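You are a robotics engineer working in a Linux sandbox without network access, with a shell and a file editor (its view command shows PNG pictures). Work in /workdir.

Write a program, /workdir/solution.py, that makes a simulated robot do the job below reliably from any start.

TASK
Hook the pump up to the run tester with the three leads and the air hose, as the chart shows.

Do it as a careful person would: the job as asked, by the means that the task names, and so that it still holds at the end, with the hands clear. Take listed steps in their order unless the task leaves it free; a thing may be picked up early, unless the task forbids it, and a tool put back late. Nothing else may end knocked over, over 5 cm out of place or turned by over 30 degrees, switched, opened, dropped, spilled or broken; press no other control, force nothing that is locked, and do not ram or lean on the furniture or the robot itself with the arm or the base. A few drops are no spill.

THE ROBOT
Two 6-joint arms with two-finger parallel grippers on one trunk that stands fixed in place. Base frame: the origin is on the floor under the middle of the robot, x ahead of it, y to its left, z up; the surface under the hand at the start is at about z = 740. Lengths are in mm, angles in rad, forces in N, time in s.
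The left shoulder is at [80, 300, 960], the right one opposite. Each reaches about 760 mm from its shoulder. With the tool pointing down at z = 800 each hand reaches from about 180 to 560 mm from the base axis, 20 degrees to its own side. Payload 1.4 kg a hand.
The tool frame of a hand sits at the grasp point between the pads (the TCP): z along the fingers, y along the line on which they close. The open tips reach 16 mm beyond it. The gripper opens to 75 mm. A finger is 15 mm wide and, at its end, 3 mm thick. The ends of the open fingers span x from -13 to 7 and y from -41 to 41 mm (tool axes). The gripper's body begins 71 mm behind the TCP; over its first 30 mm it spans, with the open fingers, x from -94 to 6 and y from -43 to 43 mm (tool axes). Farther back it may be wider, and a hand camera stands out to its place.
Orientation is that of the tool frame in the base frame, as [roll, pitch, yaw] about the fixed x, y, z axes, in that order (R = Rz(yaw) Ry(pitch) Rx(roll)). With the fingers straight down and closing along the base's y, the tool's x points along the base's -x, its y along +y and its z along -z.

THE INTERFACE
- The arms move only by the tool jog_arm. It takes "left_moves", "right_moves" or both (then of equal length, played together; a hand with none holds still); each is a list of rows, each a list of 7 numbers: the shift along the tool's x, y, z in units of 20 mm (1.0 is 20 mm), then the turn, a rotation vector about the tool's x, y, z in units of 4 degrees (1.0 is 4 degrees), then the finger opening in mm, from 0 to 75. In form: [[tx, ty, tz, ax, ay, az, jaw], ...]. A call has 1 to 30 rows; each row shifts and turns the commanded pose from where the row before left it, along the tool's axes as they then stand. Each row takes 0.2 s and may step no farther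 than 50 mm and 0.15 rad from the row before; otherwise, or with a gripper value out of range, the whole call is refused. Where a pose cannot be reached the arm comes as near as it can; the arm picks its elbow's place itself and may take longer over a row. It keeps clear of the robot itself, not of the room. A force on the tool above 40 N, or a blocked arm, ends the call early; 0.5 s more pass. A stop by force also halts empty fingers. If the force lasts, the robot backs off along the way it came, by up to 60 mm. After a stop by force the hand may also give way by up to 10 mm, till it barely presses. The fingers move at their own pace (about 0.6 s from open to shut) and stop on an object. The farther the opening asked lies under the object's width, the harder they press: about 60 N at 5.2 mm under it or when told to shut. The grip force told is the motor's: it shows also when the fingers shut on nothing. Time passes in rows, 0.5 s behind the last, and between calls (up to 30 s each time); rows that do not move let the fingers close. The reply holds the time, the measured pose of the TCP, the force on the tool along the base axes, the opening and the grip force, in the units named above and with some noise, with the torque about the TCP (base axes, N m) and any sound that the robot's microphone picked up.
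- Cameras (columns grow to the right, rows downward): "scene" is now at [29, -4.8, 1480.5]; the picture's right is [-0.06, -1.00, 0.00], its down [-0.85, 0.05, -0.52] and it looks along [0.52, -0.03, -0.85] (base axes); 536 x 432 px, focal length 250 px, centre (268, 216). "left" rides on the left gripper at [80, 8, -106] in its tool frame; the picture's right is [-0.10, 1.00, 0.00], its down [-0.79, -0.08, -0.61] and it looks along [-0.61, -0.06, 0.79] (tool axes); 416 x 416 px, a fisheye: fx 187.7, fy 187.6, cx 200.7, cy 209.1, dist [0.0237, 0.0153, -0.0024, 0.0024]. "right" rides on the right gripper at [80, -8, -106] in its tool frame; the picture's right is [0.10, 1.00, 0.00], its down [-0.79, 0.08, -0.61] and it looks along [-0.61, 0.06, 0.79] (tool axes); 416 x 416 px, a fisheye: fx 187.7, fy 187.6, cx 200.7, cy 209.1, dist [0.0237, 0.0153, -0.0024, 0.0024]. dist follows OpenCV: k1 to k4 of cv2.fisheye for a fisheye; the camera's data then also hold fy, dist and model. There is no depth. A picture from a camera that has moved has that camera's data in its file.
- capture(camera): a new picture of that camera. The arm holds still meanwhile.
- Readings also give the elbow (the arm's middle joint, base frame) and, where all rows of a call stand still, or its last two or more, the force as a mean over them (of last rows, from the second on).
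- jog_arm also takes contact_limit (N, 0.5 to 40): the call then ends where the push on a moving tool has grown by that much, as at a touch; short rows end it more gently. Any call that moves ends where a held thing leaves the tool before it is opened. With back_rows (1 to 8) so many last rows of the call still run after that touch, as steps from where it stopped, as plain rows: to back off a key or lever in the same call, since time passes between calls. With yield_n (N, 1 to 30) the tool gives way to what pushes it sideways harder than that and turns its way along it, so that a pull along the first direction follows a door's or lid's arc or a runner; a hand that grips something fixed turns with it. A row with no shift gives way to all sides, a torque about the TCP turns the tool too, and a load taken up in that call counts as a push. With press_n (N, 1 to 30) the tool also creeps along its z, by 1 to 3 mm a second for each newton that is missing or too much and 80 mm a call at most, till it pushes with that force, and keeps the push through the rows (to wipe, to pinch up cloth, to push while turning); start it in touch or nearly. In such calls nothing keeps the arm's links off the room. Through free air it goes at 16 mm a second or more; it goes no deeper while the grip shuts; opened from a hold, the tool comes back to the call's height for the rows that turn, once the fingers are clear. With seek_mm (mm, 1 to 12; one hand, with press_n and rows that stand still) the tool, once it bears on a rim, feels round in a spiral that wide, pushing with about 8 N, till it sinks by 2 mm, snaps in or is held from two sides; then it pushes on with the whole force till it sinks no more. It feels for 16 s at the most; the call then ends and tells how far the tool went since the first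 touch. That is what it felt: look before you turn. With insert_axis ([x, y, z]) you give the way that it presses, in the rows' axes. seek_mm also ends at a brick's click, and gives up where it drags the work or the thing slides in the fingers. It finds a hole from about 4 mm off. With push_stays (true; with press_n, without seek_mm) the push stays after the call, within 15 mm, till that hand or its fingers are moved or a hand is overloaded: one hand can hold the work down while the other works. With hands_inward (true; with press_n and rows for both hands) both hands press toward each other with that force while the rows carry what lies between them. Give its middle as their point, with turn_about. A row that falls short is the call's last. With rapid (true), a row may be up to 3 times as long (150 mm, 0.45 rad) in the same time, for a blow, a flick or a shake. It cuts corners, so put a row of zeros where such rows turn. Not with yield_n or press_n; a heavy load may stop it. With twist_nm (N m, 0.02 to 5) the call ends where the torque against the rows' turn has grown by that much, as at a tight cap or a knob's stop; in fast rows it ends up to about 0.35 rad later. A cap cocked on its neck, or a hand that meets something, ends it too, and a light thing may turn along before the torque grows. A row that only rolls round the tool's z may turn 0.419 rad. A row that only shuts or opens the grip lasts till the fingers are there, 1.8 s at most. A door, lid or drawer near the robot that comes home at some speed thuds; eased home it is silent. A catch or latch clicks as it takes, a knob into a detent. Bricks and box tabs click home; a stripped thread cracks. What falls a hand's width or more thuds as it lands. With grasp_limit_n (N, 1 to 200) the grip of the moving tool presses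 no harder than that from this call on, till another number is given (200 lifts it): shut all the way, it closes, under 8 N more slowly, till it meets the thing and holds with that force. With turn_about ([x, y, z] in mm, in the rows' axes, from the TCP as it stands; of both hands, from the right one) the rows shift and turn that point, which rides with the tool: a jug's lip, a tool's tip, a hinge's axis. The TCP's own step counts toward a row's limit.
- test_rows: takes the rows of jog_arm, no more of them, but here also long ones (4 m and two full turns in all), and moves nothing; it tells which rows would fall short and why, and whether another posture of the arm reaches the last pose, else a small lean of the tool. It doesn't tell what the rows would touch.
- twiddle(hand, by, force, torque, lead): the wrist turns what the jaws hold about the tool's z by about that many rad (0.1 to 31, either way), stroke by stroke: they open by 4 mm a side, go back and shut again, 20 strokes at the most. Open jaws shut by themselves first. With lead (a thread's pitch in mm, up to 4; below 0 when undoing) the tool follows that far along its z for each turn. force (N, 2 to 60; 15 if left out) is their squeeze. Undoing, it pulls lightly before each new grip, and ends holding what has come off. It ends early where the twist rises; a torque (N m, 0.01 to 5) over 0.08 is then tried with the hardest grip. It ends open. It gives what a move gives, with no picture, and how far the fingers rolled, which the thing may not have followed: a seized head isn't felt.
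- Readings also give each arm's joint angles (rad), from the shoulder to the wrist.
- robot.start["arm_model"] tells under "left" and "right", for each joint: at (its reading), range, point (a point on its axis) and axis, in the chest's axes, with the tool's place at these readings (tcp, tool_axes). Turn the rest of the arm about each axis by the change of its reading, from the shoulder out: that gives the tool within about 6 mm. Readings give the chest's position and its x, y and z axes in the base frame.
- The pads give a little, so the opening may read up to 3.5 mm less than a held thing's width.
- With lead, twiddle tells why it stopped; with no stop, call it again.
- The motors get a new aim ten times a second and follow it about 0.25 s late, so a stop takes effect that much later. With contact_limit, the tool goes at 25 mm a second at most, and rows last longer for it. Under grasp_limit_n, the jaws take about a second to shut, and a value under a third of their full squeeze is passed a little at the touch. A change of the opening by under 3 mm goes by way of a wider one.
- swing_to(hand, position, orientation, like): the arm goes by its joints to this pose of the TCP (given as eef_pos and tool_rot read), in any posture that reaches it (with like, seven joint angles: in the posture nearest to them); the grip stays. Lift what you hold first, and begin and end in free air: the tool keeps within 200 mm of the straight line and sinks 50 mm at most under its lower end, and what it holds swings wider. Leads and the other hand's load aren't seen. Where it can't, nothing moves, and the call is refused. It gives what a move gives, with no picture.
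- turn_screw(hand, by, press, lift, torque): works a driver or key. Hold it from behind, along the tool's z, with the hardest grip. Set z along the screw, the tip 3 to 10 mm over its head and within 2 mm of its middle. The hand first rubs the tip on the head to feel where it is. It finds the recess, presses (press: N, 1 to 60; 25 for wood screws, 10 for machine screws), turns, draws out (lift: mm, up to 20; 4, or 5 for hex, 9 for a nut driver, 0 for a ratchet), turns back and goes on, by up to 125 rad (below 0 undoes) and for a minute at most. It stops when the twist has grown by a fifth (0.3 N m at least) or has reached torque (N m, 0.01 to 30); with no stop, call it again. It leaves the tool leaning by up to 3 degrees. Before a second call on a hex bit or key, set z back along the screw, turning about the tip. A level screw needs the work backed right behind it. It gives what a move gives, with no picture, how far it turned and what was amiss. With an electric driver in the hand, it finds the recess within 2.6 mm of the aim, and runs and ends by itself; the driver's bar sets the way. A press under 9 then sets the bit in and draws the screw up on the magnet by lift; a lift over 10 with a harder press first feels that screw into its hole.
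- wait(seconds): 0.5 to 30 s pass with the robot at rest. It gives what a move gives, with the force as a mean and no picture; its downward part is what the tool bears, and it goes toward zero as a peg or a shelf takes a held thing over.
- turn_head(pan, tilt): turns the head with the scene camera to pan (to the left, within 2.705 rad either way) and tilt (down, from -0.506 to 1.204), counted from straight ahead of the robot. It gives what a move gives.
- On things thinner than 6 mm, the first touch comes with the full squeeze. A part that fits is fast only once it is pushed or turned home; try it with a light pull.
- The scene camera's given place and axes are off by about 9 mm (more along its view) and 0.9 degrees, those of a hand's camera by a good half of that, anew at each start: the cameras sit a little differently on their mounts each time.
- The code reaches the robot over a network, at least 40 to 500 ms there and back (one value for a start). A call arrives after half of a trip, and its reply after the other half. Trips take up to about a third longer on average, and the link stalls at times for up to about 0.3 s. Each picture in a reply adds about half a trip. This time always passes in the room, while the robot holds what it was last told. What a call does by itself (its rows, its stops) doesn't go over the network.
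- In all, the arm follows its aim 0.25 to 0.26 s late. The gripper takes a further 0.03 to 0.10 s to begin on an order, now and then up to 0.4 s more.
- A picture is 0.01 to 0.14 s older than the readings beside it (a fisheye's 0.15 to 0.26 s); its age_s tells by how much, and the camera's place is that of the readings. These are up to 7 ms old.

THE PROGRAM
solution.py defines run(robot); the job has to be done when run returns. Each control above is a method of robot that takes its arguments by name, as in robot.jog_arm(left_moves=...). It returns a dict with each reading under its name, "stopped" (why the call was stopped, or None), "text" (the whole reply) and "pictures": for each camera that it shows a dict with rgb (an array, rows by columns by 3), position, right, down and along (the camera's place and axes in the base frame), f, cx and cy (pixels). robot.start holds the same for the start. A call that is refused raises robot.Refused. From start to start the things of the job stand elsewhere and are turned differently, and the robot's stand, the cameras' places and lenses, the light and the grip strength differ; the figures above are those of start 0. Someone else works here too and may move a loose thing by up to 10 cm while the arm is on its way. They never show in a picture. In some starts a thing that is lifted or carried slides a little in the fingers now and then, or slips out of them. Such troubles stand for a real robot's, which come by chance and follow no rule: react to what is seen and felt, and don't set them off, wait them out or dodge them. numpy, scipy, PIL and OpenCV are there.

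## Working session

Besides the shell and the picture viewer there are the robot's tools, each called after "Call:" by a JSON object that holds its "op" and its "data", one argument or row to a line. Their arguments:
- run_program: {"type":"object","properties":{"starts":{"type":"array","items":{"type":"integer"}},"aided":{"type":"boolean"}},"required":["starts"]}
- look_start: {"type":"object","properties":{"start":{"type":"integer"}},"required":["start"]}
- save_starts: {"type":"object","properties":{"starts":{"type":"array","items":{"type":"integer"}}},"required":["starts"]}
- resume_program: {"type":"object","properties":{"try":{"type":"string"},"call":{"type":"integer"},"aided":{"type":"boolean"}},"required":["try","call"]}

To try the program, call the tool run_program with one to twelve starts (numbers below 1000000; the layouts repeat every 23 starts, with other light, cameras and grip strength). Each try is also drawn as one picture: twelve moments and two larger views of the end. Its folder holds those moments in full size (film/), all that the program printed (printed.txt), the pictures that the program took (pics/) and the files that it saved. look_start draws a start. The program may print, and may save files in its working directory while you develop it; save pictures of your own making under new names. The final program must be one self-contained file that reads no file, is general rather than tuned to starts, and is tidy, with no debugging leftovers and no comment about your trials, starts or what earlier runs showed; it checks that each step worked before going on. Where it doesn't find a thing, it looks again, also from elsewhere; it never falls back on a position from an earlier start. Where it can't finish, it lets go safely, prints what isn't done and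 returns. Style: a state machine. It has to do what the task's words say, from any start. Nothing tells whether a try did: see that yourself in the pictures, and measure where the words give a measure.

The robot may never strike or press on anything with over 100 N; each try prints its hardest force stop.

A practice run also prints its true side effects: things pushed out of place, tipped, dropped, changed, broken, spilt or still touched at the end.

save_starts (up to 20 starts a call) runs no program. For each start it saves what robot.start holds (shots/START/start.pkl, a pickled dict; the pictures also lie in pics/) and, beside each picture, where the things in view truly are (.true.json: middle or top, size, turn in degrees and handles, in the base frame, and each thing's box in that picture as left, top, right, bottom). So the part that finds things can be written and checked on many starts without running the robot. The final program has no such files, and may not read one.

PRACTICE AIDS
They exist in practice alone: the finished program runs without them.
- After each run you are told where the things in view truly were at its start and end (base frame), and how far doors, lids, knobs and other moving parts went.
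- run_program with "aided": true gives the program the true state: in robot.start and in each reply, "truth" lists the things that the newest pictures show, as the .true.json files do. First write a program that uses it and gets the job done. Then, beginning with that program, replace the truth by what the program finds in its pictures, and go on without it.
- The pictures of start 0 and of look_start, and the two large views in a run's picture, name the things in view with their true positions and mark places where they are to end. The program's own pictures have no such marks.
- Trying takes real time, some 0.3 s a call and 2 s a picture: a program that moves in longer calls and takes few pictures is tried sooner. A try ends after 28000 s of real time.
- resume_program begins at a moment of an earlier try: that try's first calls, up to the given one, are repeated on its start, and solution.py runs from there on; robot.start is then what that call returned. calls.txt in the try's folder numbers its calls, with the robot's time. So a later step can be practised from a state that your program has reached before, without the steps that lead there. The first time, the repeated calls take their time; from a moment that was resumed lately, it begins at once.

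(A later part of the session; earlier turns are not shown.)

```bash
cd /workdir && cat src/g_job.py | head -620
```

```text
# ------------------------------------------------------------------ the job

class Job:
    """The state machine.  Each state is a method that returns the next one."""
    TABLE_AREA = (130, -700), (720, 700)
    # Try by try: across and up from the socket's middle, and how far the plug is taken to dip in the fingers.
    AIMS = (0, 1, 0), (0, 2.5, 0), (0, 1, 6), (0, 1, 12), (0, 1, 18), (1.5, 2, 0), (-1.5, 2, 0), (0, 0, -6)
    APRON = 70  # a plug that lies nearer to a panel may get shut in by those in the sockets above it
    MOST_SETBACKS = 24
    MOST_ROUNDS = 110

    def __init__(self, robot):
        self.robot = robot
        self.panels = make_panels()
        self.arms = [Arm(robot, name) for name in ('left', 'right')]
        self.leads = make_leads(*self.panels)
        self.glances = [(0, 0), (0.2, -0.1), (-0.2, -0.1), (0, -0.25), (0, -0.05)]
        self.scene_fix = np.eye(4)
        self.scene = self.planner = self.aim = self.plan = self.socket = self.hold = None
        self.lead = self.leads[0]
        self.rounds = self.misses = 0
        self.proud, self.reseated = [], []

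    def run(self):
        ways_out = {self.draw_back: self.find_panels, self.find_panels: self.find_panels,
                    self.calibrate: self.find_panels, self.give_up: None,
                    self.enter: self.withdraw, self.push: self.withdraw,
                    self.bring: self.set_aside, self.measure: self.set_aside, self.withdraw: self.set_aside,
                    self.lift: self.put_down, self.lay_down: self.put_down, self.set_aside: self.put_down,
                    self.get_clear: self.survey}
        state = self.draw_back
        while state:
            try:
                state = state()
            except (Setback, self.robot.Refused) as trouble:
                print(f'{state.__name__}: {trouble}')
                self.lead.setbacks += 1
                state = ways_out.get(state, self.get_clear)

    # what the states share

    def solids(self):
        plugs = [(lead.socket(panel), [(-38, 0, -8, 8, -8, 8)]) for lead in self.leads for panel in lead.plugged]
        return [ROBOT, *((panel.pose, panel.solids) for panel in self.panels if panel.pose is not None), *plugs]

    def park(self, *arms):
        for arm in arms or self.arms:
            if distance(arm.pose, arm.parking) > 40:
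                arm.travel(arm.parking, self.solids(), 30, 45)

    def park_other(self, arm):
        self.park(self.arms[arm is self.arms[0]])

    def look_over(self):
        view = View(self.robot.capture(camera='scene')['pictures']['scene'])
        view.pose = self.scene_fix @ view.pose
        return view

    def go_to_any(self, arm, poses, costs, margin):
        """Go to the cheapest of these poses that the arm reaches in the clear; tells whether it got there."""
        poses = np.array(poses)
        angles, room = arm.solve(poses)
        able = np.flatnonzero((room > 0.08) & (lowest(poses, arm.jaw) > 30))
        able = able[arm.clearance(angles[able], arm.jaw, self.solids()) > margin]
        if not len(able):
            return False
        costs = np.array(costs, float) + 6 * np.abs(angles - arm.angles).max(1)
        try:
            arm.travel(poses[able[costs[able].argmin()]], self.solids(), margin)
        except Setback as trouble:
            print(f'{arm.name} hand: {trouble}')
            return False
        return True

    def move_to_first(self, arm, goals, margin, step=15):
        """Go straight to the first of these poses that the arm reaches in the clear, if there is one."""
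        able = np.isfinite(strain(arm, np.array(goals), arm.opening, self.solids(), margin, (0,)))
        if able.any():
            arm.move(goals[able.argmax()], step)

    def face_panel(self, arm, panel, yaw, lean, roll, slope, margin=25, nearest=160):
        """Bring the camera as near to a panel as the hand allows, from one direction."""
        ranges = range(nearest, nearest + 180, 15)
        axes = turn(z=yaw) @ hand(lean, roll)
        eyes = [panel.pose @ shift(*panel.middle) @ turn(z=yaw) @ turn(y=slope) @ shift(-back) for back in ranges]
        return self.go_to_any(arm, [shift(*eye[:3, 3] - carry(axes, EYE)) @ axes for eye in eyes], ranges, margin)

    def sight_panel(self, arm, panel, search):
        """Measure a panel with the hand's camera and refit the calibration."""
        view, guess = arm.look(), panel.pose
        if search:
            about = shift(*panel.middle)
            guess = panel.search(view, [guess @ about @ shift(x) @ turn(x=roll) @ inv(about)
                                        for x in range(-30, 31, 15) for roll in (-5, 0, 5)], 60, 45)[1]
        found, match = panel.align(view, guess, (2, 1, 0.5))
        if match > 0.85:
            arm.sightings.append((panel, arm.angles, inv(view.pose) @ found))
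            refit(self.arms, self.panels)

    def sight_fingers(self, arm):
        """Find the camera's seat from how the fingertips show against bare mat."""
        places = [(x, arm.side * y) for x in range(260, 420, 30) for y in range(0, 460, 30)]
        space = self.scene.space()
        for _ in range(4):
            patches = np.array([[(x + 25, y + aside) for aside in (-50, 0, 50)] for x, y in places], float)
            costs = -np.minimum(self.scene.at(space, patches).min(1), 70)
            arm.jaw = 70.0
            self.go_to_any(arm, [shift(*place, TABLE + 65) @ hand() for place in places], costs, 45)
            arm.tips = []
            for opening in (70, 45, 22):
                arm.grip(opening)
                arm.sight_tips()
            refit(self.arms, self.panels)
            if (np.linalg.norm(arm.tip_errors(), axis=1) < 1.1).sum() >= 5:
                return
            places = [place for place in places if np.linalg.norm(place - arm.pose[:2, 3]) > 50]

    def look_down(self, arm, place, heights=(180, 215, 260), facing=None):
        """The table about a place as the hand's camera sees it from above, or None if it cannot."""
        self.park_other(arm)
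        ways = np.array(list(product(range(-150, 181, 30), (0, -15, 15, 30), heights, (0, 13, 24))), float)
        yaws, leans, heights, slants = ways.T
        backs = heights * np.tan(np.radians(leans + slants))
        poses = np.array([shift(*place, TABLE) @ turn(z=yaw) @ shift(*[-back, 0, height] - carry(hand(lean), EYE))
                          @ hand(lean) for yaw, lean, back, height in zip(yaws, leans, backs, heights)])
        around = [[*place, TABLE + 7]] + 14 * np.array([[1, 0, 0], [-1, 0, 0], [0, 1, 0], [0, -1, 0]])
        hidden = shaded(carry(poses, [EYE]), around, self.solids()[1:]).mean(1)
        costs = 0.15 * heights + 50 * np.abs(backs) / heights + 0.1 * np.abs(leans) + 200 * hidden
        if facing is not None:
            costs += 6 * (1 - np.cos(np.radians(yaws - facing)))
        if not self.go_to_any(arm, poses, costs, 18):
            return None
        ground = Ground(arm.look(), np.subtract(place, 300), np.add(place, 300), self.leads, self.solids()[1:])
        arm.balance = ground.balance
        return ground

    def look_closely(self, arm, plug):
        """The arm that got a view of a plug, the given one if it can, and that view."""
        for arm in sorted(self.arms, key=lambda other: other is not arm):
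            ground = self.look_down(arm, (plug @ shift(-12))[:2, 3], facing=heading(plug))
            if ground:
                return arm, ground
        self.lead.phantoms.append(plug)
        raise Setback(f'no view of the {self.lead.name}')

    def aim_at(self, plugs, ground):
        """Settle the plug to look at closely, and the arm that looks.  One that lies against a panel goes first."""
        plugs = sorted((plug for plug in plugs if self.gap(plug) < self.APRON), key=self.gap)[:1] or plugs
        plans = [(self.planner.choose(self.lead, plug, self.arms, ground), plug) for plug in plugs]
        plan, plug = min(plans, key=lambda pair: pair[0].cost if pair[0] else np.inf)
        self.aim = plan.arm if plan else self.arms[int(plug[1, 3] < 0)], plug

    def gap(self, plug):
        """The distance of a plug's middle from the pump or the tester."""
        return min(np.linalg.norm(np.clip(local, box[:, 0], box[:, 1]) - local) for panel in self.panels
                   for local in [(inv(panel.pose) @ plug @ shift(-12))[:3, 3]]
                   for box in np.reshape(panel.solids, (-1, 3, 2)))

    def delay(self, lead, plugs):
        """Leads near the panels go first; those that are hemmed in or gave trouble go later."""
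        hemmed = sum(self.scene.crowding(plug, 2 * lead.radius, 2 * lead.radius + 11, (-30, -6)) for plug in plugs)
        gap = min((self.gap(plug) for plug in plugs), default=400)
        return (gap - 450 * (gap < self.APRON) + 100 * hemmed + 60 * lead.setbacks
                - 200 * len(lead.plugged) - 100 * (lead is self.lead and self.rounds > 1))

    def held(self):
        """The pose of the plug in the fingers."""
        return self.plan.arm.pose @ inv(self.hold)

    def bear(self, shoulder, force=0):
        """Aim the held plug at a place in the socket's frame and push it inward; tells of an early stop.

        A hard push slants downward, along the fingers, which spares the soft wrist.
        """
        pose = self.socket @ shift(*shoulder)
        push = pose[:3, :3] @ [force, 0, min(0, 10 - force)]
        return self.plan.arm.press(pose @ self.hold, push, carry(pose, [PIN / 2, 0, 0]))

    def shoulder(self):
        """Where the held plug's shoulder is in the socket's frame."""
        return (inv(self.socket) @ self.held())[:3, 3]

    # the states

    def draw_back(self):
        for arm in self.arms:
            arm.move(shift(-90, 0, max(0, 930 - arm.pose[2, 3])) @ arm.pose @ turn(y=-10), 35)
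        return self.find_panels

    def find_panels(self):
        """Find the pump and the tester with the scene camera; each time anew, the head looks another way."""
        if not self.glances:
            return self.give_up
        glance = self.glances.pop(0)
        self.park()
        if any(glance):
            pan, tilt = np.add(self.robot.start['head pan, tilt'], glance).tolist()
            self.robot.turn_head(pan=pan, tilt=tilt)
        view = self.look_over()
        found = [panel.search(view, [shift(x, 0, TABLE + panel.height) for x in range(340, 720, 5)], 600, 0)
                 for panel in self.panels]
        if min(score for score, _ in found) < 0.6:
            raise Setback('the pump and the tester are not both in sight')
        for panel, (_, pose) in zip(self.panels, found):
            panel.pose = pose
        for arm in self.arms:
            arm.sightings.clear()
        self.scene = Ground(view, *self.TABLE_AREA, self.leads, self.solids()[1:])
        return self.calibrate

    def calibrate(self):
        """Each hand looks at its fingertips, at its own panel from many sides, and at the other one."""
        first_seen = np.mean([panel.pose[:2, 3] for panel in self.panels], 0)
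        for arm, (own, other) in zip(self.arms, (self.panels, self.panels[::-1])):
            self.sight_fingers(arm)
            arm.jaw = 75.0
            for direction in ((0, 47, 0, 25), (30, 50, 20, 22), (-25, 42, 20, 32), (-30, 50, -20, 22),
                              (25, 42, -20, 32), (0, 66, 0, 10), (0, 30, 0, 42)):
                unsure = len(arm.sightings) < 2
                if self.face_panel(arm, own, *direction, 50 if unsure else 25):
                    self.sight_panel(arm, own, unsure)
            if len(arm.sightings) < 3:
                raise Setback(f'the {arm.name} hand does not see its panel')
            for yaw in (-10, -35):
                if self.face_panel(arm, other, yaw * arm.side, 47, 0, 25, 50):
                    self.sight_panel(arm, other, True)
            self.park(arm)
        self.scene_fix = shift(*np.mean([panel.pose[:2, 3] for panel in self.panels], 0) - first_seen)
        self.planner = Planner(self.arms, self.leads, self.solids())
        return self.survey

    def survey(self):
        """Look over the table and settle which plug to take next."""
        self.plan = None
        self.rounds += 1
        if self.rounds > self.MOST_ROUNDS:
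            return self.give_up
        self.park()
        if any('pop' in arm.sounds for arm in self.arms) or not any(lead.wanting for lead in self.leads):
            return self.verify
        hopeful = [lead for lead in self.leads if lead.wanting and lead.setbacks < self.MOST_SETBACKS]
        if not hopeful:
            return self.give_up
        refit(self.arms, self.panels)
        self.planner.solids = self.solids()
        self.planner.scene = self.scene = Ground(self.look_over(), *self.TABLE_AREA, self.leads, self.solids()[1:])
        plugs = {lead: self.scene.loose_plugs(lead) for lead in hopeful}
        self.lead = min(hopeful, key=lambda lead: self.delay(lead, plugs[lead]))
        if not plugs[self.lead]:
            return self.search
        self.aim_at(plugs[self.lead], self.scene)
        return self.inspect

    def search(self):
        """Look for the lead's plugs with the hands' cameras, from several places."""
        for arm in self.arms:
            for x, y in ((380, 40), (430, 280), (400, 500)):
                ground = self.look_down(arm, (x, y * arm.side), (240, 280, 320))
                plugs = ground and ground.loose_plugs(self.lead)
                if plugs:
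                    self.aim_at(plugs, ground)
                    return self.inspect
        return self.fish

    def fish(self):
        """With no plug to be seen, draw the lead out by its cable where a plug may be hidden."""
        lead = self.lead
        strands = sorted(self.scene.strands(lead), key=lambda pose: np.hypot(pose[0, 3] - 390, pose[1, 3] / 3))
        ends = [*lead.phantoms, *strands[-1:]]
        if not ends:
            raise Setback(f'the {lead.name} is not in sight')
        end = ends[self.rounds % len(ends)]
        arm, ground = self.look_closely(self.arms[int(end[1, 3] < 0)], end)
        self.plan = cheapest(self.planner.pulling(lead, end, [arm], ground, 0))
        if not self.plan:
            raise Setback(f'no way to grasp the {lead.name}')
        return self.pick

    def inspect(self):
        """Measure the plug from close by and plan the grasp anew."""
        lead, (arm, plug), asked = self.lead, self.aim, []
        for _ in range(4):
            asked.append(arm)
            arm, ground = self.look_closely(arm, plug)
            found = [(distance(pose @ shift(-12), plug @ shift(-12)), score, pose) for score, pose in ground.plugs(lead)]
            found = [(strayed, score, pose) for strayed, score, pose in found if score > (0.6 if strayed > 30 else 0.5)]
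            if not found:
                break
            strayed, _, plug = min(found, key=lambda candidate: candidate[0] - 300 * candidate[1])
            if strayed > 40:
                asked.clear()
                continue
            plan = self.planner.choose(lead, plug, self.arms, ground)
            if not plan:
                lead.phantoms += [self.aim[1], plug]
                raise Setback(f'no way to grasp the {lead.name}')
            own = plan if plan.arm is arm else self.planner.choose(lead, plug, [arm], ground)
            self.plan = own if own and own.cost < plan.cost + 15 else plan
            if self.plan.arm in (arm, *asked):
                return self.pick
            arm = plan.arm
        lead.phantoms += [self.aim[1], plug]
        raise Setback(f'no plug of the {lead.name} lies here')

    def pick(self):
        """Set the fingertips on the table beside the handle and shut them."""
        plan, arm = self.plan, self.plan.arm
        self.planner.failures.append((plan.kind, plan.handle))
        goal = plan.handle @ plan.grasp
        self.park_other(arm)
        arm.jaw = plan.opening
        arm.travel(shift(z=45) @ goal, self.solids())
        arm.settle(shift(z=17) @ goal, np.array([0, 0, -15]), (1.6, 1.6, 4), 3)
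        if arm.touch_down(goal) > 7:
            raise Setback('the fingers came down on something')
        arm.press(arm.pose, [0, 0, -4], carry(arm.pose, [0, 0, 16]))
        touch, height = arm.angles, (arm.pose - goal)[2, 3]
        arm.grip(0)
        if not plan.width - 4.5 < arm.opening < plan.width + 0.3:
            raise Setback(f'the fingers shut to {arm.opening} mm')
        if -10 < height < 5:
            arm.touches.append(touch)
        if plan.kind == 'plug':
            tool = inv(plan.handle) @ arm.pose
            grasp = grasp_for(plan.width, 0, np.degrees(np.arctan2(tool[0, 2], -tool[2, 2])))
            plan.grasp = shift(tool[0, 3] - grasp[0, 3]) @ grasp
        self.lead.phantoms.clear()
        return self.lift

    def lift(self):
        """Lift what is held; a plug goes backward first, so that its pin hooks no cable.

        A loose lead is drawn away from the panels before it is turned round, lest its cable be laid over them.
        """
        plan, arm = self.plan, self.plan.arm
        if plan.kind != 'pull':
            self.move_to_first(arm, [shift(*-25 * plan.handle[:3, 0]) @ shift(z=8) @ arm.pose], 8, 8)
        arm.move(shift(z=25 if plan.kind == 'pull' else 45) @ arm.pose)
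        if plan.kind == 'move' and not self.lead.plugged and plan.handle[:3, 0] @ plan.target[:3, 0] < 0.3:
            backs = np.linspace(max(0, 200 - self.gap(plan.handle)), 0, 5)
            self.move_to_first(arm, [shift(-back, 0, 20) @ arm.pose for back in backs], 15)
        return self.bring if plan.kind == 'plug' else self.lay_down

    def lay_down(self):
        """Carry what is held to the target; a plug comes in pin first, so that its cable trails."""
        plan, arm = self.plan, self.plan.arm
        goal = plan.target @ plan.grasp
        if plan.kind == 'pull':
            arm.travel(shift(z=25) @ goal, self.solids(), step=18, height=25)
        else:
            arm.travel(plan.target @ RUN_UP @ plan.grasp, self.solids(), step=22)
        arm.move(shift(z=10) @ goal)
        arm.touch_down(goal)
        return self.get_clear

    def bring(self):
        plan = self.plan
        self.socket, self.hold, self.misses = self.lead.socket(plan.panel), plan.grasp, 0
        plan.arm.travel(self.socket @ shift(-PIN - 35, 0, 35) @ self.hold, self.solids(), step=22)
        return self.measure

    def measure(self):
        """Hold the plug before its socket, and measure both in one picture."""
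        lead, plan, arm, panel = self.lead, self.plan, self.plan.arm, self.plan.panel
        self.hold = inv(dip(self.AIMS[self.misses][2])) @ plan.grasp
        for _ in range(2):
            arm.approach(self.socket @ shift(-PIN - 12) @ self.hold, 12 * self.socket[:3, 0])
            view = arm.look()
            seat = seat_of(view, arm.balance, lead, self.held())
            if seat is None:
                raise Setback('the plug does not show between the fingers')
            self.hold = inv(seat) @ self.hold
            if not np.isfinite(strain(arm, (self.socket @ self.hold)[None], 13, self.solids()[:3], 2, (0,))[0]):
                raise Setback('the plug sits too far askew')
            if abs(rotvec(seat)[1]) < 3:
                break
        guesses = panel.pose, panel.search(view, [panel.pose], 12, 12)[1]
        found, match = max((panel.align(view, guess, (2, 1, 0.5), 30) for guess in guesses), key=lambda fit: fit[1])
        place = carry(found, [0, -panel.sockets[lead.labels[panel]], 0])
        error = place + arm.stretch * (place - view.pose[:3, 3]) - lead.socket(panel)[:3, 3]
        if match > 0.7 and np.linalg.norm(error) < 15:
            self.socket = shift(*error) @ lead.socket(panel)
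        return self.enter

    def enter(self):
        """Slide the pin into the socket's mouth, and feel whether it is held there."""
        arm, aim = self.plan.arm, self.AIMS[self.misses][:2]
        arm.sounds = [sound for sound in arm.sounds if sound == 'pop']
        arm.settle(self.socket @ shift(-PIN - 9, *aim) @ self.hold, 12 * self.socket[:3, 0], (3, 0.8, 1.3), 3)
        goal = (-3, *aim)
        for force in (0, 5, 9):
            self.bear(goal, force)
            depth, across, up = self.shoulder()
            if not arm.latched and (abs(across) > 5 or not -7 < up < 7):
                return self.withdraw
            goal = depth + 2, across, up
        return self.push if arm.latched or depth > -9 else self.withdraw

    def push(self):
        """Push harder and harder, till the plug snaps home, and ease off."""
        arm, (_, across, up) = self.plan.arm, self.shoulder()
        snapped = self.plan.panel in self.lead.plugged
        for force in (8, 15) if snapped else (12, 15, 18, 22):
            slid = self.shoulder()[2] < up - 4
            if arm.latched or slid or self.bear((self.shoulder()[0] + 2, across, up), force):
                break
        self.bear((self.shoulder()[0] - 5, across / 2, up / 2))
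        if snapped or arm.latched:
            return self.release
        depth, _, up = self.shoulder()
        return self.regrip if depth > 1.5 and up > -3.5 and self.misses + 1 < len(self.AIMS) else self.withdraw

    def regrip(self):
        """Take a fresh hold of a plug that sticks in its socket, so that the fingertips stay off the panel."""
        plan, arm = self.plan, self.plan.arm
        self.misses += 1
        arm.grip(plan.width + 9)
        plan.grasp = self.hold = grasp_for(plan.width, 0, LEAN)
        arm.move(self.socket @ shift(-7) @ self.hold, 5)
        arm.grip(0)
        if arm.opening < plan.width - 4.5:
            raise Setback('the plug is not between the fingers')
        return self.push

    def withdraw(self):
        """Back out along the socket's axis, for another try if one is left."""
        arm = self.plan.arm
        self.lead.plugged.discard(self.plan.panel)
        arm.follow(arm.straight(shift(*-(PIN + 12 + self.shoulder()[0]) * self.socket[:3, 0]) @ arm.pose, 6))
        self.misses += 1
        if self.misses == len(self.AIMS):
            self.planner.reach[arm, self.lead, self.plan.panel] += 25
            raise Setback('the plug does not go home')
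        return self.measure

    def release(self):
        self.lead.plugged.add(self.plan.panel)
        self.planner.failures = [entry for entry in self.planner.failures if entry[1] is not self.plan.handle]
        self.plan.arm.grip(self.plan.width + 6)
        self.plan.arm.move(shift(-14, 0, 50) @ self.plan.arm.pose)
        return self.survey

    def set_aside(self):
        """Choose a good spot for a plug that has to be taken up afresh."""
        plan = self.plan
        if plan.arm.opening < 2:
            return self.get_clear
        costs = self.planner.spots(self.lead, self.held())
        cost, plan.target = self.planner.landing(plan.arm, plan.grasp, shift(z=plan.width / 2) @ SPOTS, costs, RUN_UP)
        return self.lay_down if np.isfinite(cost) else self.put_down

    def put_down(self):
        """Lower what is held where it is, or a little farther from the panels."""
        arm = self.plan.arm
        if arm.opening > 0.8:
            down = shift(z=-lowest(arm.pose, 0)) @ arm.pose
            goals = np.array([shift(-back, 0, 0) @ down for back in range(0, 130, 20)])
            goal = goals[np.isfinite(strain(arm, goals, 22, self.solids(), 8)).argmax()]
            arm.move(shift((goal - down)[0, 3]) @ arm.pose)
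            arm.move(shift(z=15) @ goal)
            arm.touch_down(goal)
        return self.get_clear

    def get_clear(self):
        """Let go and lift the hands."""
        for arm in self.arms:
            if distance(arm.pose, arm.parking) > 40:
                if arm.jaw == 0:
                    arm.grip(max(arm.opening + 16, 22))
                arm.rise(50)
        return self.survey

    def verify(self):
        """See that each plug still sits in its socket, and as deep as its neighbours."""
        self.proud = []
        for arm, panel in zip(self.arms, self.panels):
            arm.jaw, arm.sounds = 75.0, []
            if self.face_panel(arm, panel, 0, 20, 0, 48, nearest=250):
                view = arm.look()
                gaps = {lead: gap_of(view, arm.balance, lead, lead.socket(panel))
                        for lead in self.leads if panel in lead.plugged}
                for lead, gap in gaps.items():
                    if gap is None:
                        print(f'verify: the {lead.name} has come out of {lead.labels[panel]}')
                        lead.plugged.remove(panel)
                    elif gap > np.percentile([other for other in gaps.values() if other is not None], 25) + 1.7:
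                        self.proud.append((lead, panel))
            self.park(arm)
        self.proud = [plug for plug in self.proud if plug not in self.reseated]
        if any(lead.wanting for lead in self.leads):
            return self.survey
        if self.proud:
            return self.reseat
        print('All eight plugs are home.')
        return None

    def reseat(self):
        """Go to a plug that a tug on its cable has drawn out a little, to press it home again."""
        self.reseated.append(self.proud[0])
        self.lead, panel = self.proud[0]
        arm = min(self.arms, key=lambda arm: self.planner.reach[arm, self.lead, panel])
        width, self.socket, self.misses = 2 * self.lead.radius, self.lead.socket(panel), 0
        self.plan = Plan('plug', 0, arm, self.socket, width, grasp_for(width, 0, LEAN), width + 9, panel)
        goal = self.socket @ shift(-7) @ self.plan.grasp
        arm.jaw = self.plan.opening
        arm.travel(shift(-14, 0, 55) @ goal, self.solids())
        arm.settle(shift(z=20) @ goal, np.array([0, 0, -15]), (2.5, 1.5, 4), 3)
        return self.regrip

    def give_up(self):
        for lead in self.leads:
            for panel in lead.wanting:
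                print(f'Not done: the {lead.name} is not in {lead.labels[panel]}.')
        self.park()
```

```bash
cd /workdir && cat src/d_plugs.py src/f_plan.py
```

```text
# -------------------------------------------------------------------- leads

PIN = 14.0
MAT = np.array([65, 120, 115], np.float32)
MAT_HUE = np.array([-0.478, -0.043], np.float32)


@dataclass(eq=False)
class Lead:
    """A lead or hose: its hue beside the mat's, its plugs' outline and its two sockets."""
    name: str
    hue: tuple
    outline: tuple
    labels: dict
    plugged: set = field(default_factory=set)
    phantoms: list = field(default_factory=list)
    setbacks: int = 0

    @property
    def radius(self):
        return max(self.outline[1])

    @property
    def thickness(self):
        return 2 * self.outline[1][-1]

    @property
    def wanting(self):
        return [panel for panel in self.labels if panel not in self.plugged]

    def socket(self, panel):
        return panel.pose @ shift(y=-panel.sockets[self.labels[panel]])

    def tint(self, hues):
        """From 0 to 1: how much of this lead's colour each pixel holds."""
        ratio = (hues[..., 0] + 1j * hues[..., 1]) / complex(*self.hue)
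        share = np.clip(1.5 * ratio.real - 0.25, 0, 1) * np.clip(2.2 - np.abs(np.angle(ratio)) / 0.17, 0, 1)
        return share.astype(np.float32)


def make_leads(pump, tester):
    """The chart.  An outline is the radius at distances behind the shoulder."""
    banana = (0, 24, 28, 36, 38), (6.5, 6.5, 3, 3, 2)
    coupling = (0, 4, 5, 17, 18, 24, 27, 36), (6.5, 6.5, 8, 8, 6.5, 6.5, 4, 3.5)
    return [Lead('red lead', (1.35, 0.07), banana, {pump: 'U1', tester: 'LINE'}),
            Lead('blue lead', (0.19, 0.76), banana, {pump: 'U2', tester: 'NEUTRAL'}),
            Lead('purple lead', (0.68, 0.6), banana, {pump: 'Z2', tester: 'START'}),
            Lead('air hose', (0.41, -0.72), coupling, {pump: 'OUT', tester: 'FLOW'})]


def hues_of(rgb):
    """Each pixel's colour, less its brightness, counted from the mat's."""
    return (rgb[..., [0, 2]] - rgb[..., 1:2]) / (rgb.mean(-1, keepdims=True) + 15) - MAT_HUE


def corners(box):
    return np.array(list(product(*np.reshape(box, (3, 2)))), float)


def filled(vertices):
    """Points on all the lines between the corners of a convex part."""
    first, second = np.triu_indices(len(vertices), 1)
    part = np.array([0.25, 0.5, 0.75])[:, None, None]
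    points = np.vstack([vertices, *(vertices[first] * part + vertices[second] * (1 - part))])
    return points[np.sort(np.unique(np.round(points / 12), axis=0, return_index=True)[1])]


def blot(mask, pixels):
    cv2.fillConvexPoly(mask, cv2.convexHull(pixels.round().astype(np.int32)), 0)


class Ground:
    """A piece of the table as a view shows it, seen from above at 1 px a mm."""

    def __init__(self, view, low, high, leads, solids):
        self.view, self.low = view, np.round(low)
        y, x = np.mgrid[0:int(high[1] - low[1]), 0:int(high[0] - low[0])]
        points = np.stack([x + self.low[0], y + self.low[1], np.full(x.shape, TABLE + 7)], -1)
        rgb = np.maximum(view.sample(view.rgb, points, cv2.INTER_CUBIC), 0)
        self.seen = view.sample(view.free, points) > 0.99
        green = self.seen & (rgb[..., 1] > 1.3 * rgb[..., 0]) & (np.abs(rgb[..., 2] / (rgb[..., 1] + 1) - 0.96) < 0.2)
        self.balance = MAT / np.median(rgb[green], 0) if green.sum() > 500 else np.ones(3, np.float32)
        rgb *= self.balance
        hues = hues_of(rgb)
        self.tints = {lead: lead.tint(hues) for lead in leads}
        self.cables = np.max(list(self.tints.values()), 0)
        self.thin = {lead: cv2.morphologyEx(tint, cv2.MORPH_TOPHAT, cv2.getStructuringElement(
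            cv2.MORPH_ELLIPSE, (int(lead.thickness + 4) | 1,) * 2)) for lead, tint in self.tints.items()}
        self.metal = np.clip((rgb.min(2) - 75) / 50, 0, 1)
        self.things = (blur(np.linalg.norm(hues, axis=2), 1) > 0.17).astype(np.float32)
        hidden = shaded(view.pose[:3, 3], points[::3, ::3], solids)
        self.open = blur(cv2.resize(1 - hidden.astype(np.float32), x.shape[::-1]), 7)
        self.open *= blur(green.astype(np.float32), 12) > 0.1

    def at(self, image, points, beyond=0.0):
        """What a map holds at a 2D array of points."""
        return cv2.remap(image, (points[..., :2] - self.low).astype(np.float32), None, cv2.INTER_LINEAR,
                         borderValue=beyond)

    def space(self, lead=None):
        """The distance from the nearest thing, leaving out a lead."""
        taken = self.things > 0.5
        if lead:
            taken &= cv2.dilate(self.tints[lead], np.ones((9, 9))) < 0.2
        return cv2.distanceTransform((~taken & self.seen).astype(np.uint8), cv2.DIST_L2, 5)

    def crowding(self, handle, width, opening, span):
        """From 0 to 1: how plainly a cable lies where fingertips that span a handle would come down and close."""
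        near = width / 2 + 1.5 + self.view.pixel_size(handle[:3, 3])
        along, across = np.mgrid[span[0] - 2:span[1] + 2, near:max(near + 2, opening / 2 + 4) + 0.1]
        shares = [self.at(self.cables, carry(handle, np.stack([along, side * across, 0 * along], -1))) for side in (1, -1)]
        return np.clip(2 * max(blur(share, 1.5).max() for share in shares) - 0.35, 0, 1)

    def plugs(self, lead):
        """The lead's plugs that lie here, as (score, pose), the best first."""
        smooth = blur(self.tints[lead], 4.5)
        peaks = (smooth == cv2.dilate(smooth, np.ones((15, 15)))) & (smooth > 0.33) & (self.open > 0.25)
        crossed = np.max([thin for other, thin in self.thin.items() if other is not lead], 0)
        found = [self.fit_plug(lead, self.low + [column, row], crossed)
                 for row, column in sorted(np.argwhere(peaks), key=lambda peak: -smooth[tuple(peak)])[:14]]
        kept = []
        for score, pose in sorted(found, key=lambda plug: -plug[0]):
            if score > 0.45 and all(distance(pose @ shift(-12), other @ shift(-12)) > 11 for _, other in kept):
                kept.append((score, pose))
        return kept

    def loose_plugs(self, lead):
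        """The likeliest plugs, as many as the lead has loose, less those that a close look has ruled out."""
        return [pose for score, pose in self.plugs(lead)
                if score > 0.6 and all(distance(pose, phantom) > 25 for phantom in lead.phantoms)][:len(lead.wanting)]

    def fit_plug(self, lead, middle, crossed):
        """The best match of a plug near a place; a misfit counts less where a cable plainly crosses."""
        size = self.view.pixel_size(np.r_[middle, TABLE])
        least = self.tints[lead] * self.seen
        most = np.where(self.seen, least - np.float32(max(0, 0.75 - size / 4)) * self.thin[lead], 0.6)
        across, along = np.mgrid[-12:12.1:1.5, -42:16.1:1.5]
        soft = np.hypot(0.55 * size, 0.5) / 1.5
        radius = np.interp(-along, *lead.outline)
        body = blur(np.clip((radius - np.abs(across)) / 1.5 + 0.5, 0, 1) * np.clip(0.5 - along / 1.5, 0, 1), soft).ravel()
        pin = blur(((np.abs(across) < 2.5) & (along > 1) & (along < PIN)).astype(float), soft).ravel()
        pin = pin / pin.sum() - (along.ravel() > 0) / (along > 0).sum()
        weights = np.where((np.abs(across) > lead.radius + 1) | (along < -36), 0.45, 1 + (along > 2)).ravel()
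        local = (along + 12 + 1j * across).ravel()
        place, angle = complex(*middle), 0.0
        for reach, angles in ((5, np.arange(0, 360, 15)), (2.4, np.arange(-9, 10, 3)), (0.8, np.arange(-3, 4))):
            steps = np.linspace(-reach, reach, 5)
            places, angles = (a.ravel() for a in np.meshgrid(place + (steps + 1j * steps[:, None]), angle + angles))
            points = places[:, None] + np.exp(1j * np.radians(angles))[:, None] * local
            points = np.stack([points.real, points.imag], -1)
            misfit = (np.maximum(body - self.at(least, points), 0) ** 2 * (1 - 0.7 * self.at(crossed, points))
                      + np.maximum(self.at(most, points, 0.6) - body, 0) ** 2)
            scores = (0.85 - misfit @ weights / (body ** 2 @ weights)
                      + np.clip(self.at(self.metal, points) @ pin, 0, 0.5) * 0.5)
            best = scores.argmax()
            place, angle = places[best], angles[best]
        return scores[best], shift(place.real, place.imag, TABLE + lead.radius) @ turn(z=angle) @ shift(12)

    def trail(self, lead, plug):
        """Points along the cable that leaves a plug, as far as it can be followed."""
        tint, bends = np.minimum(blur(self.tints[lead], 1.2), 0.4), np.arange(-24, 25, 3)
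        turns, ahead = np.array([turn(z=bend) for bend in bends]), np.outer(np.arange(4, 25, 3), [-1, 0, 0])
        poses, lost = [plug @ shift(-32)], 0
        while len(poses) < 32 and lost < 3:
            shares = self.at(tint, carry(poses[-1] @ turns, ahead)).mean(1)
            best = (shares - 0.002 * np.abs(bends)).argmax()
            poses.append(poses[-1] @ turns[best] @ shift(-8))
            lost = lost + 1 if shares[best] < 0.08 else 0
        return np.array(poses)

    def strands(self, lead):
        """Handles along the lead's cable: poses like those of a plug lying in its place."""
        tint = blur(self.tints[lead], 1.5) * (self.open > 0.9)
        down, across = np.gradient(tint)
        double = blur(across ** 2 - down ** 2, 6) + 2j * blur(across * down, 6)
        straight = np.abs(double) > 0.6 * blur(across ** 2 + down ** 2, 6)
        middles = np.argwhere((tint > 0.25) & straight & (tint >= cv2.dilate(tint, np.ones((3, 3))) - 0.03))
        kept = []
        for row, column in sorted(middles, key=lambda middle: -tint[tuple(middle)]):
            if all(np.hypot(row - other[0], column - other[1]) > 22 for other in kept):
                kept.append((row, column))
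        return [shift(*self.low + [column, row], TABLE + lead.thickness / 2)
                @ turn(z=np.angle(double[row, column], deg=True) / 2 + 90) @ shift(12) for row, column in kept]


def dip(pitch):
    """The pose that turns a plug pin down about its middle."""
    return shift(-12) @ turn(y=pitch) @ shift(12)


def gap_of(view, balance, lead, socket):
    """How far a plug stands out of a socket, by its front edge as seen from above; None if it is not there."""
    x, y = np.mgrid[-22:14:0.25, -3:4:1.5]
    rgb = view.sample(view.rgb, carry(socket, np.stack([x, y, 0 * x], -1))) * balance
    if lead.tint(hues_of(rgb))[x < -5].mean() < 0.15:
        return None
    colour = blur((rgb[..., [0, 2]] - rgb[..., 1:2]) @ np.add(lead.hue, MAT_HUE), 4).mean(1)
    edge = x[40 + np.diff(colour[40:]).argmin(), 0]
    return 0.9 * lead.radius - lead.outline[0][np.argmax(lead.outline[1])] - edge


def seat_of(view, balance, lead, plug):
    """How a held plug lies off its expected pose, by its outline from behind; None if it is not there."""
    z, y = np.mgrid[20:-20:-0.25, 15:-15:-0.25]
    rgb = view.sample(view.rgb, carry(plug, np.stack([0 * z - 12, y, z], -1)), cv2.INTER_CUBIC)
    rgb, core = np.maximum(rgb, 0) * balance, np.hypot(y, z + 1) < 6
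    if lead.tint(hues_of(rgb))[core].mean() < 0.3:
        return None
    colour = np.add(lead.hue, MAT_HUE)
    share = (rgb[..., [0, 2]] - rgb[..., 1:2]) @ colour / (colour @ colour) / (rgb.mean(-1) + 40)
    share = np.clip(share / max(np.percentile(share[core], 30), 0.1), 0, 1).astype(np.float32)
    eye = (inv(plug) @ view.pose)[:3, 3]
    z, y, along = z[24:-24, 12:-12, None], y[24:-24, 12:-12, None], np.arange(0, 30, 2)
    best = -1, None
    for pitch in range(-16, 23, 2):
        sights = carry(dip(pitch), np.outer(along, [-1, 0, 0])) - eye
        scales = (-12 - eye[0]) / sights[:, 0]
        discs = eye + sights * scales[:, None]
        outline = (np.interp(along, *lead.outline) * scales - np.hypot(y - discs[:, 1], z - discs[:, 2])).max(-1)
        for inside in (outline - 0.4, outline, outline + 0.4):
            edge = inside * np.exp(-inside ** 2)
            edge = np.where(edge > 0, edge / edge[edge > 0].sum(), -edge / edge[edge < 0].sum())
            _, score, _, (_, row) = cv2.minMaxLoc(cv2.matchTemplate(share, edge.astype(np.float32), cv2.TM_CCORR))
            score -= 0.07 * (pitch != 0)
            if score > best[0]:
                best = score, shift(z=6 - row / 4) @ dip(pitch)
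    return best[1]


# ----------------------------------------------------------------- planning

LEAN = 49  # the hand's body then clears the panel, and its camera the table
TETHER = 350
RUN_UP = shift(-110, 0, 28)
ROBOT = np.eye(4), [(-150, 145, -430, 430, 795, 872), (-20, 130, 235, 365, 870, 1010), (-20, 130, -365, -235, 870, 1010)]
PLACES = np.array([shift(x, y, TABLE) for x in range(282, 480, 28) for y in range(-420, 480, 35)])
HEADINGS = np.array([turn(z=angle) for angle in range(-90, 91, 30)])
SPOTS = (PLACES[:, None] @ HEADINGS[1:-1]).reshape(-1, 4, 4)


@dataclass
class Plan:
    """A grasp and what follows it: 'plug' it into the panel, 'move' it to the target, or 'pull' its cable there."""
    kind: str
    cost: float
    arm: Arm
    handle: np.ndarray
    width: float
    grasp: np.ndarray
    opening: float
    panel: Panel = None
    target: np.ndarray = None


def cheapest(plans):
    return min((plan for plan in plans if np.isfinite(plan.cost)), key=lambda plan: plan.cost, default=None)


def grasp_for(width, opening, lean, roll=0, flip=0):
    """The tool in a lying plug's frame: fingertips on the table, beside the middle of its body."""
    axes = turn(z=flip) @ hand(lean, roll)
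    up = (turn(z=flip) @ turn(x=roll))[:3, 2]
    low = carry(axes, np.vstack(fingers(opening)))[:, 2].min()
    return shift(*([-12 - 16 * axes[0, 2], 0, 0] - up * (width / 2 + low) / up[2])) @ axes


def span_of(grasp, width):
    """From where to where along a lying handle the fingers are low enough to pinch a cable that crosses it."""
    edges = carry(grasp, EDGES)
    low = edges[edges[:, 2] < 15 - width / 2, 0]
    return low.min(), low.max()


def strain(arm, poses, opening, solids, margin=5, heights=(0, 45)):
    """The cost of going down to each pose: high near joint stops and solids, infinite beyond."""
    cost = np.zeros(len(poses))
    for height in heights:
        able = np.flatnonzero(np.isfinite(cost))
        if len(able):
            angles, room = arm.solve(shift(z=height) @ poses[able])
            gaps = np.full(len(able), -1.0)
            gaps[room > 0.05] = arm.clearance(angles[room > 0.05], opening, solids)
            cost[able] += np.where(gaps < margin, np.inf,
                                   60 * np.maximum(0, 0.25 - room) + 2.5 * np.maximum(0, 14 - gaps))
    return cost


class Planner:
    """Chooses how to take up a plug, and where to lay one that cannot go to its socket as it lies."""

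    def __init__(self, arms, leads, solids):
        grasp = grasp_for(13, 24, LEAN)
        self.arms, self.failures = arms, []
        self.reach, self.ease = {}, {}
        for arm in arms:
            for lead in leads:
                for panel in lead.labels:
                    pose = lead.socket(panel) @ grasp
                    able = (arm.solve([shift(20, 0, 20) @ pose])[1][0] > 0.3
                            and np.isfinite(strain(arm, pose[None], 20, solids)[0]))
                    self.reach[arm, lead, panel] = 0.03 * abs(pose[1, 3] - 300 * arm.side) if able else np.inf
            poses = shift(z=6.5) @ PLACES[:, None] @ HEADINGS @ grasp
            costs = strain(arm, poses.reshape(-1, 4, 4), 24, solids, 25).reshape(len(PLACES), -1)
            swung = np.minimum(costs, 35)
            self.ease[arm] = (costs[:, 1:-1] + swung[:, :-2] + swung[:, 2:]).ravel()
        self.scene = self.solids = None

    def penalty(self, kind, handle):
        return 45 * sum(kind == failed and distance(handle, place) < 40 for failed, place in self.failures)

    def tension(self, lead, targets, overhang=0):
        """How far each target is beyond the easy reach of a lead that is plugged in at its other end."""
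        return sum(np.maximum(0, apart(targets, lead.socket(panel)) + overhang - TETHER) for panel in lead.plugged)

    def spots(self, lead, plug):
        """For each spot, how poor a place it is to lay this plug."""
        outline = carry(SPOTS, [[x, 0, 0] for x in (8, -12, -30)])
        others, anything = (self.scene.at(self.scene.space(but), outline).min(1) for but in (lead, None))
        ease = np.min([self.ease[arm] + self.reach[arm, lead, panel] for arm in self.arms for panel in lead.wanting], 0)
        return (2 * np.maximum(0, 36 - others) + 0.5 * np.maximum(0, 36 - anything) + np.where(others < 8, np.inf, 0)
                + 0.04 * apart(SPOTS, plug) + 1.5 * self.tension(lead, SPOTS)
                + np.where(np.isfinite(ease), ease, 150 + 0.2 * np.abs(SPOTS[:, 1, 3])))

    def choose(self, lead, plug, arms, ground):
        """The cheapest plan for a plug with any of these arms, or None."""
        plans = []
        for least, options in ((-10, self.plugging), (25, self.moving), (85, self.pulling)):
            if all(plan.cost > least for plan in plans):
                plans += options(lead, plug, arms, ground, least)
        return cheapest(plans)

    def plugging(self, lead, plug, arms, ground, base):
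        width = 2 * lead.radius
        for arm, play in product(arms, (7, 11, 15)):
            panel = min(lead.wanting, key=lambda panel: self.reach[arm, lead, panel])
            grasp = grasp_for(width, width + play, LEAN)
            cost = (base + self.reach[arm, lead, panel] + strain(arm, (plug @ grasp)[None], width + play, self.solids)[0]
                    + 260 * ground.crowding(plug, width, width + play, span_of(grasp, width))
                    + 0.7 * (15 - play) + self.penalty('plug', plug))
            yield Plan('plug', cost, arm, plug, width, grasp, width + play, panel)

    def moving(self, lead, plug, arms, ground, base):
        width = 2 * lead.radius
        targets = shift(z=lead.radius) @ SPOTS
        costs = (base + self.spots(lead, plug) + 100 * (apart(SPOTS, plug) < 20) + self.penalty('move', plug)
                 + 0.05 * np.abs(rotvec(inv(plug) @ targets)[:, 2]))
        for arm in arms:
            ways = [(cost + 0.7 * (14 - play), grasp, width + play) for play in (8, 14)
                    for cost, grasp in self.grasps(arm, plug, width, width + play, (0, 18, -18), ground)]
            for cost, grasp, opening in sorted(ways, key=lambda way: way[0])[:8]:
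                total, target = self.landing(arm, grasp, targets, costs, RUN_UP)
                yield Plan('move', cost + total, arm, plug, width, grasp, opening, target=target)

    def pulling(self, lead, plug, arms, ground, base):
        """Plans that pinch the cable behind a plug and draw the plug out by it."""
        width, opening, trail, handles = lead.thickness, lead.thickness + 16, ground.trail(lead, plug), []
        for handle in ground.strands(lead):
            middle = handle @ shift(-12)
            if apart(middle, plug) > 52 and all(apart(middle, lead.socket(panel)) > 90 for panel in lead.plugged):
                stray = np.clip(apart(trail, middle).min() - 6, 0, 12)
                cost = base + 0.1 * apart(middle, plug) + 9 * stray + self.penalty('pull', handle)
                handles.append((cost + 100 * ground.crowding(handle, width, opening, (-20, -4)), cost, handle))
        space = self.scene.space(lead)
        for _, cost, handle in sorted(handles, key=lambda entry: entry[0])[:12]:
            length, gaps = apart(handle, plug), apart(PLACES, plug) + 1
            trailing = PLACES[:, :3, 3] + (plug - PLACES)[:, :3, 3] * (length / gaps)[:, None]
            room = self.scene.at(space, np.stack([trailing, PLACES[:, :3, 3]], 1))
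            targets = np.tile(handle, (len(PLACES), 1, 1))
            targets[:, :2, 3] = PLACES[:, :2, 3]
            costs = (cost + 0.5 * np.abs(gaps - length - 110) + np.maximum(0, [55, 20] - room).sum(1)
                     + 0.5 * np.maximum(0, np.abs(trailing[:, 0] - 375) - 60) + 1.5 * self.tension(lead, targets, length))
            for arm in arms:
                for taking, grasp in self.grasps(arm, handle, width, opening, (0,), ground)[:1]:
                    total, target = self.landing(arm, grasp, targets, costs)
                    yield Plan('pull', taking + total, arm, handle, width, grasp, opening, target=target)

    def grasps(self, arm, handle, width, opening, rolls, ground):
        """The ways for an arm to take a handle, as (cost, grasp), the best first."""
        ways = list(product((0, 25, -20, LEAN), rolls, (0, 180)))
        grasps = np.array([grasp_for(width, opening, *way) for way in ways])
        costs = strain(arm, handle @ grasps, opening, self.solids)
        costs += [2 * abs(roll) + abs(lean) / 20 + 190 * ground.crowding(handle, width, opening, span_of(grasp, width))
                  for (lean, roll, _), grasp in zip(ways, grasps)]
        return [(costs[way], grasps[way]) for way in np.argsort(costs) if np.isfinite(costs[way])]

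    def landing(self, arm, grasp, targets, costs, approach=None):
        """The best of the targets for what an arm holds, as (cost, target)."""
        near = np.linalg.norm(targets[:, :2, 3] - arm.chain.point[0, :2], axis=1) < 620
        best = np.argsort(np.where(near, costs, np.inf))[:20 if approach is None else 90]
        costs, targets = costs[best], targets[best]
        costs += strain(arm, targets @ grasp, 22, self.solids, 15)
        if approach is not None:
            costs += strain(arm, targets @ approach @ grasp, 22, self.solids, 20, (0,))
            costs += 0.5 * np.maximum(0, 270 - (targets @ approach)[:, 0, 3])
        return costs.min(), targets[costs.argmin()]
```

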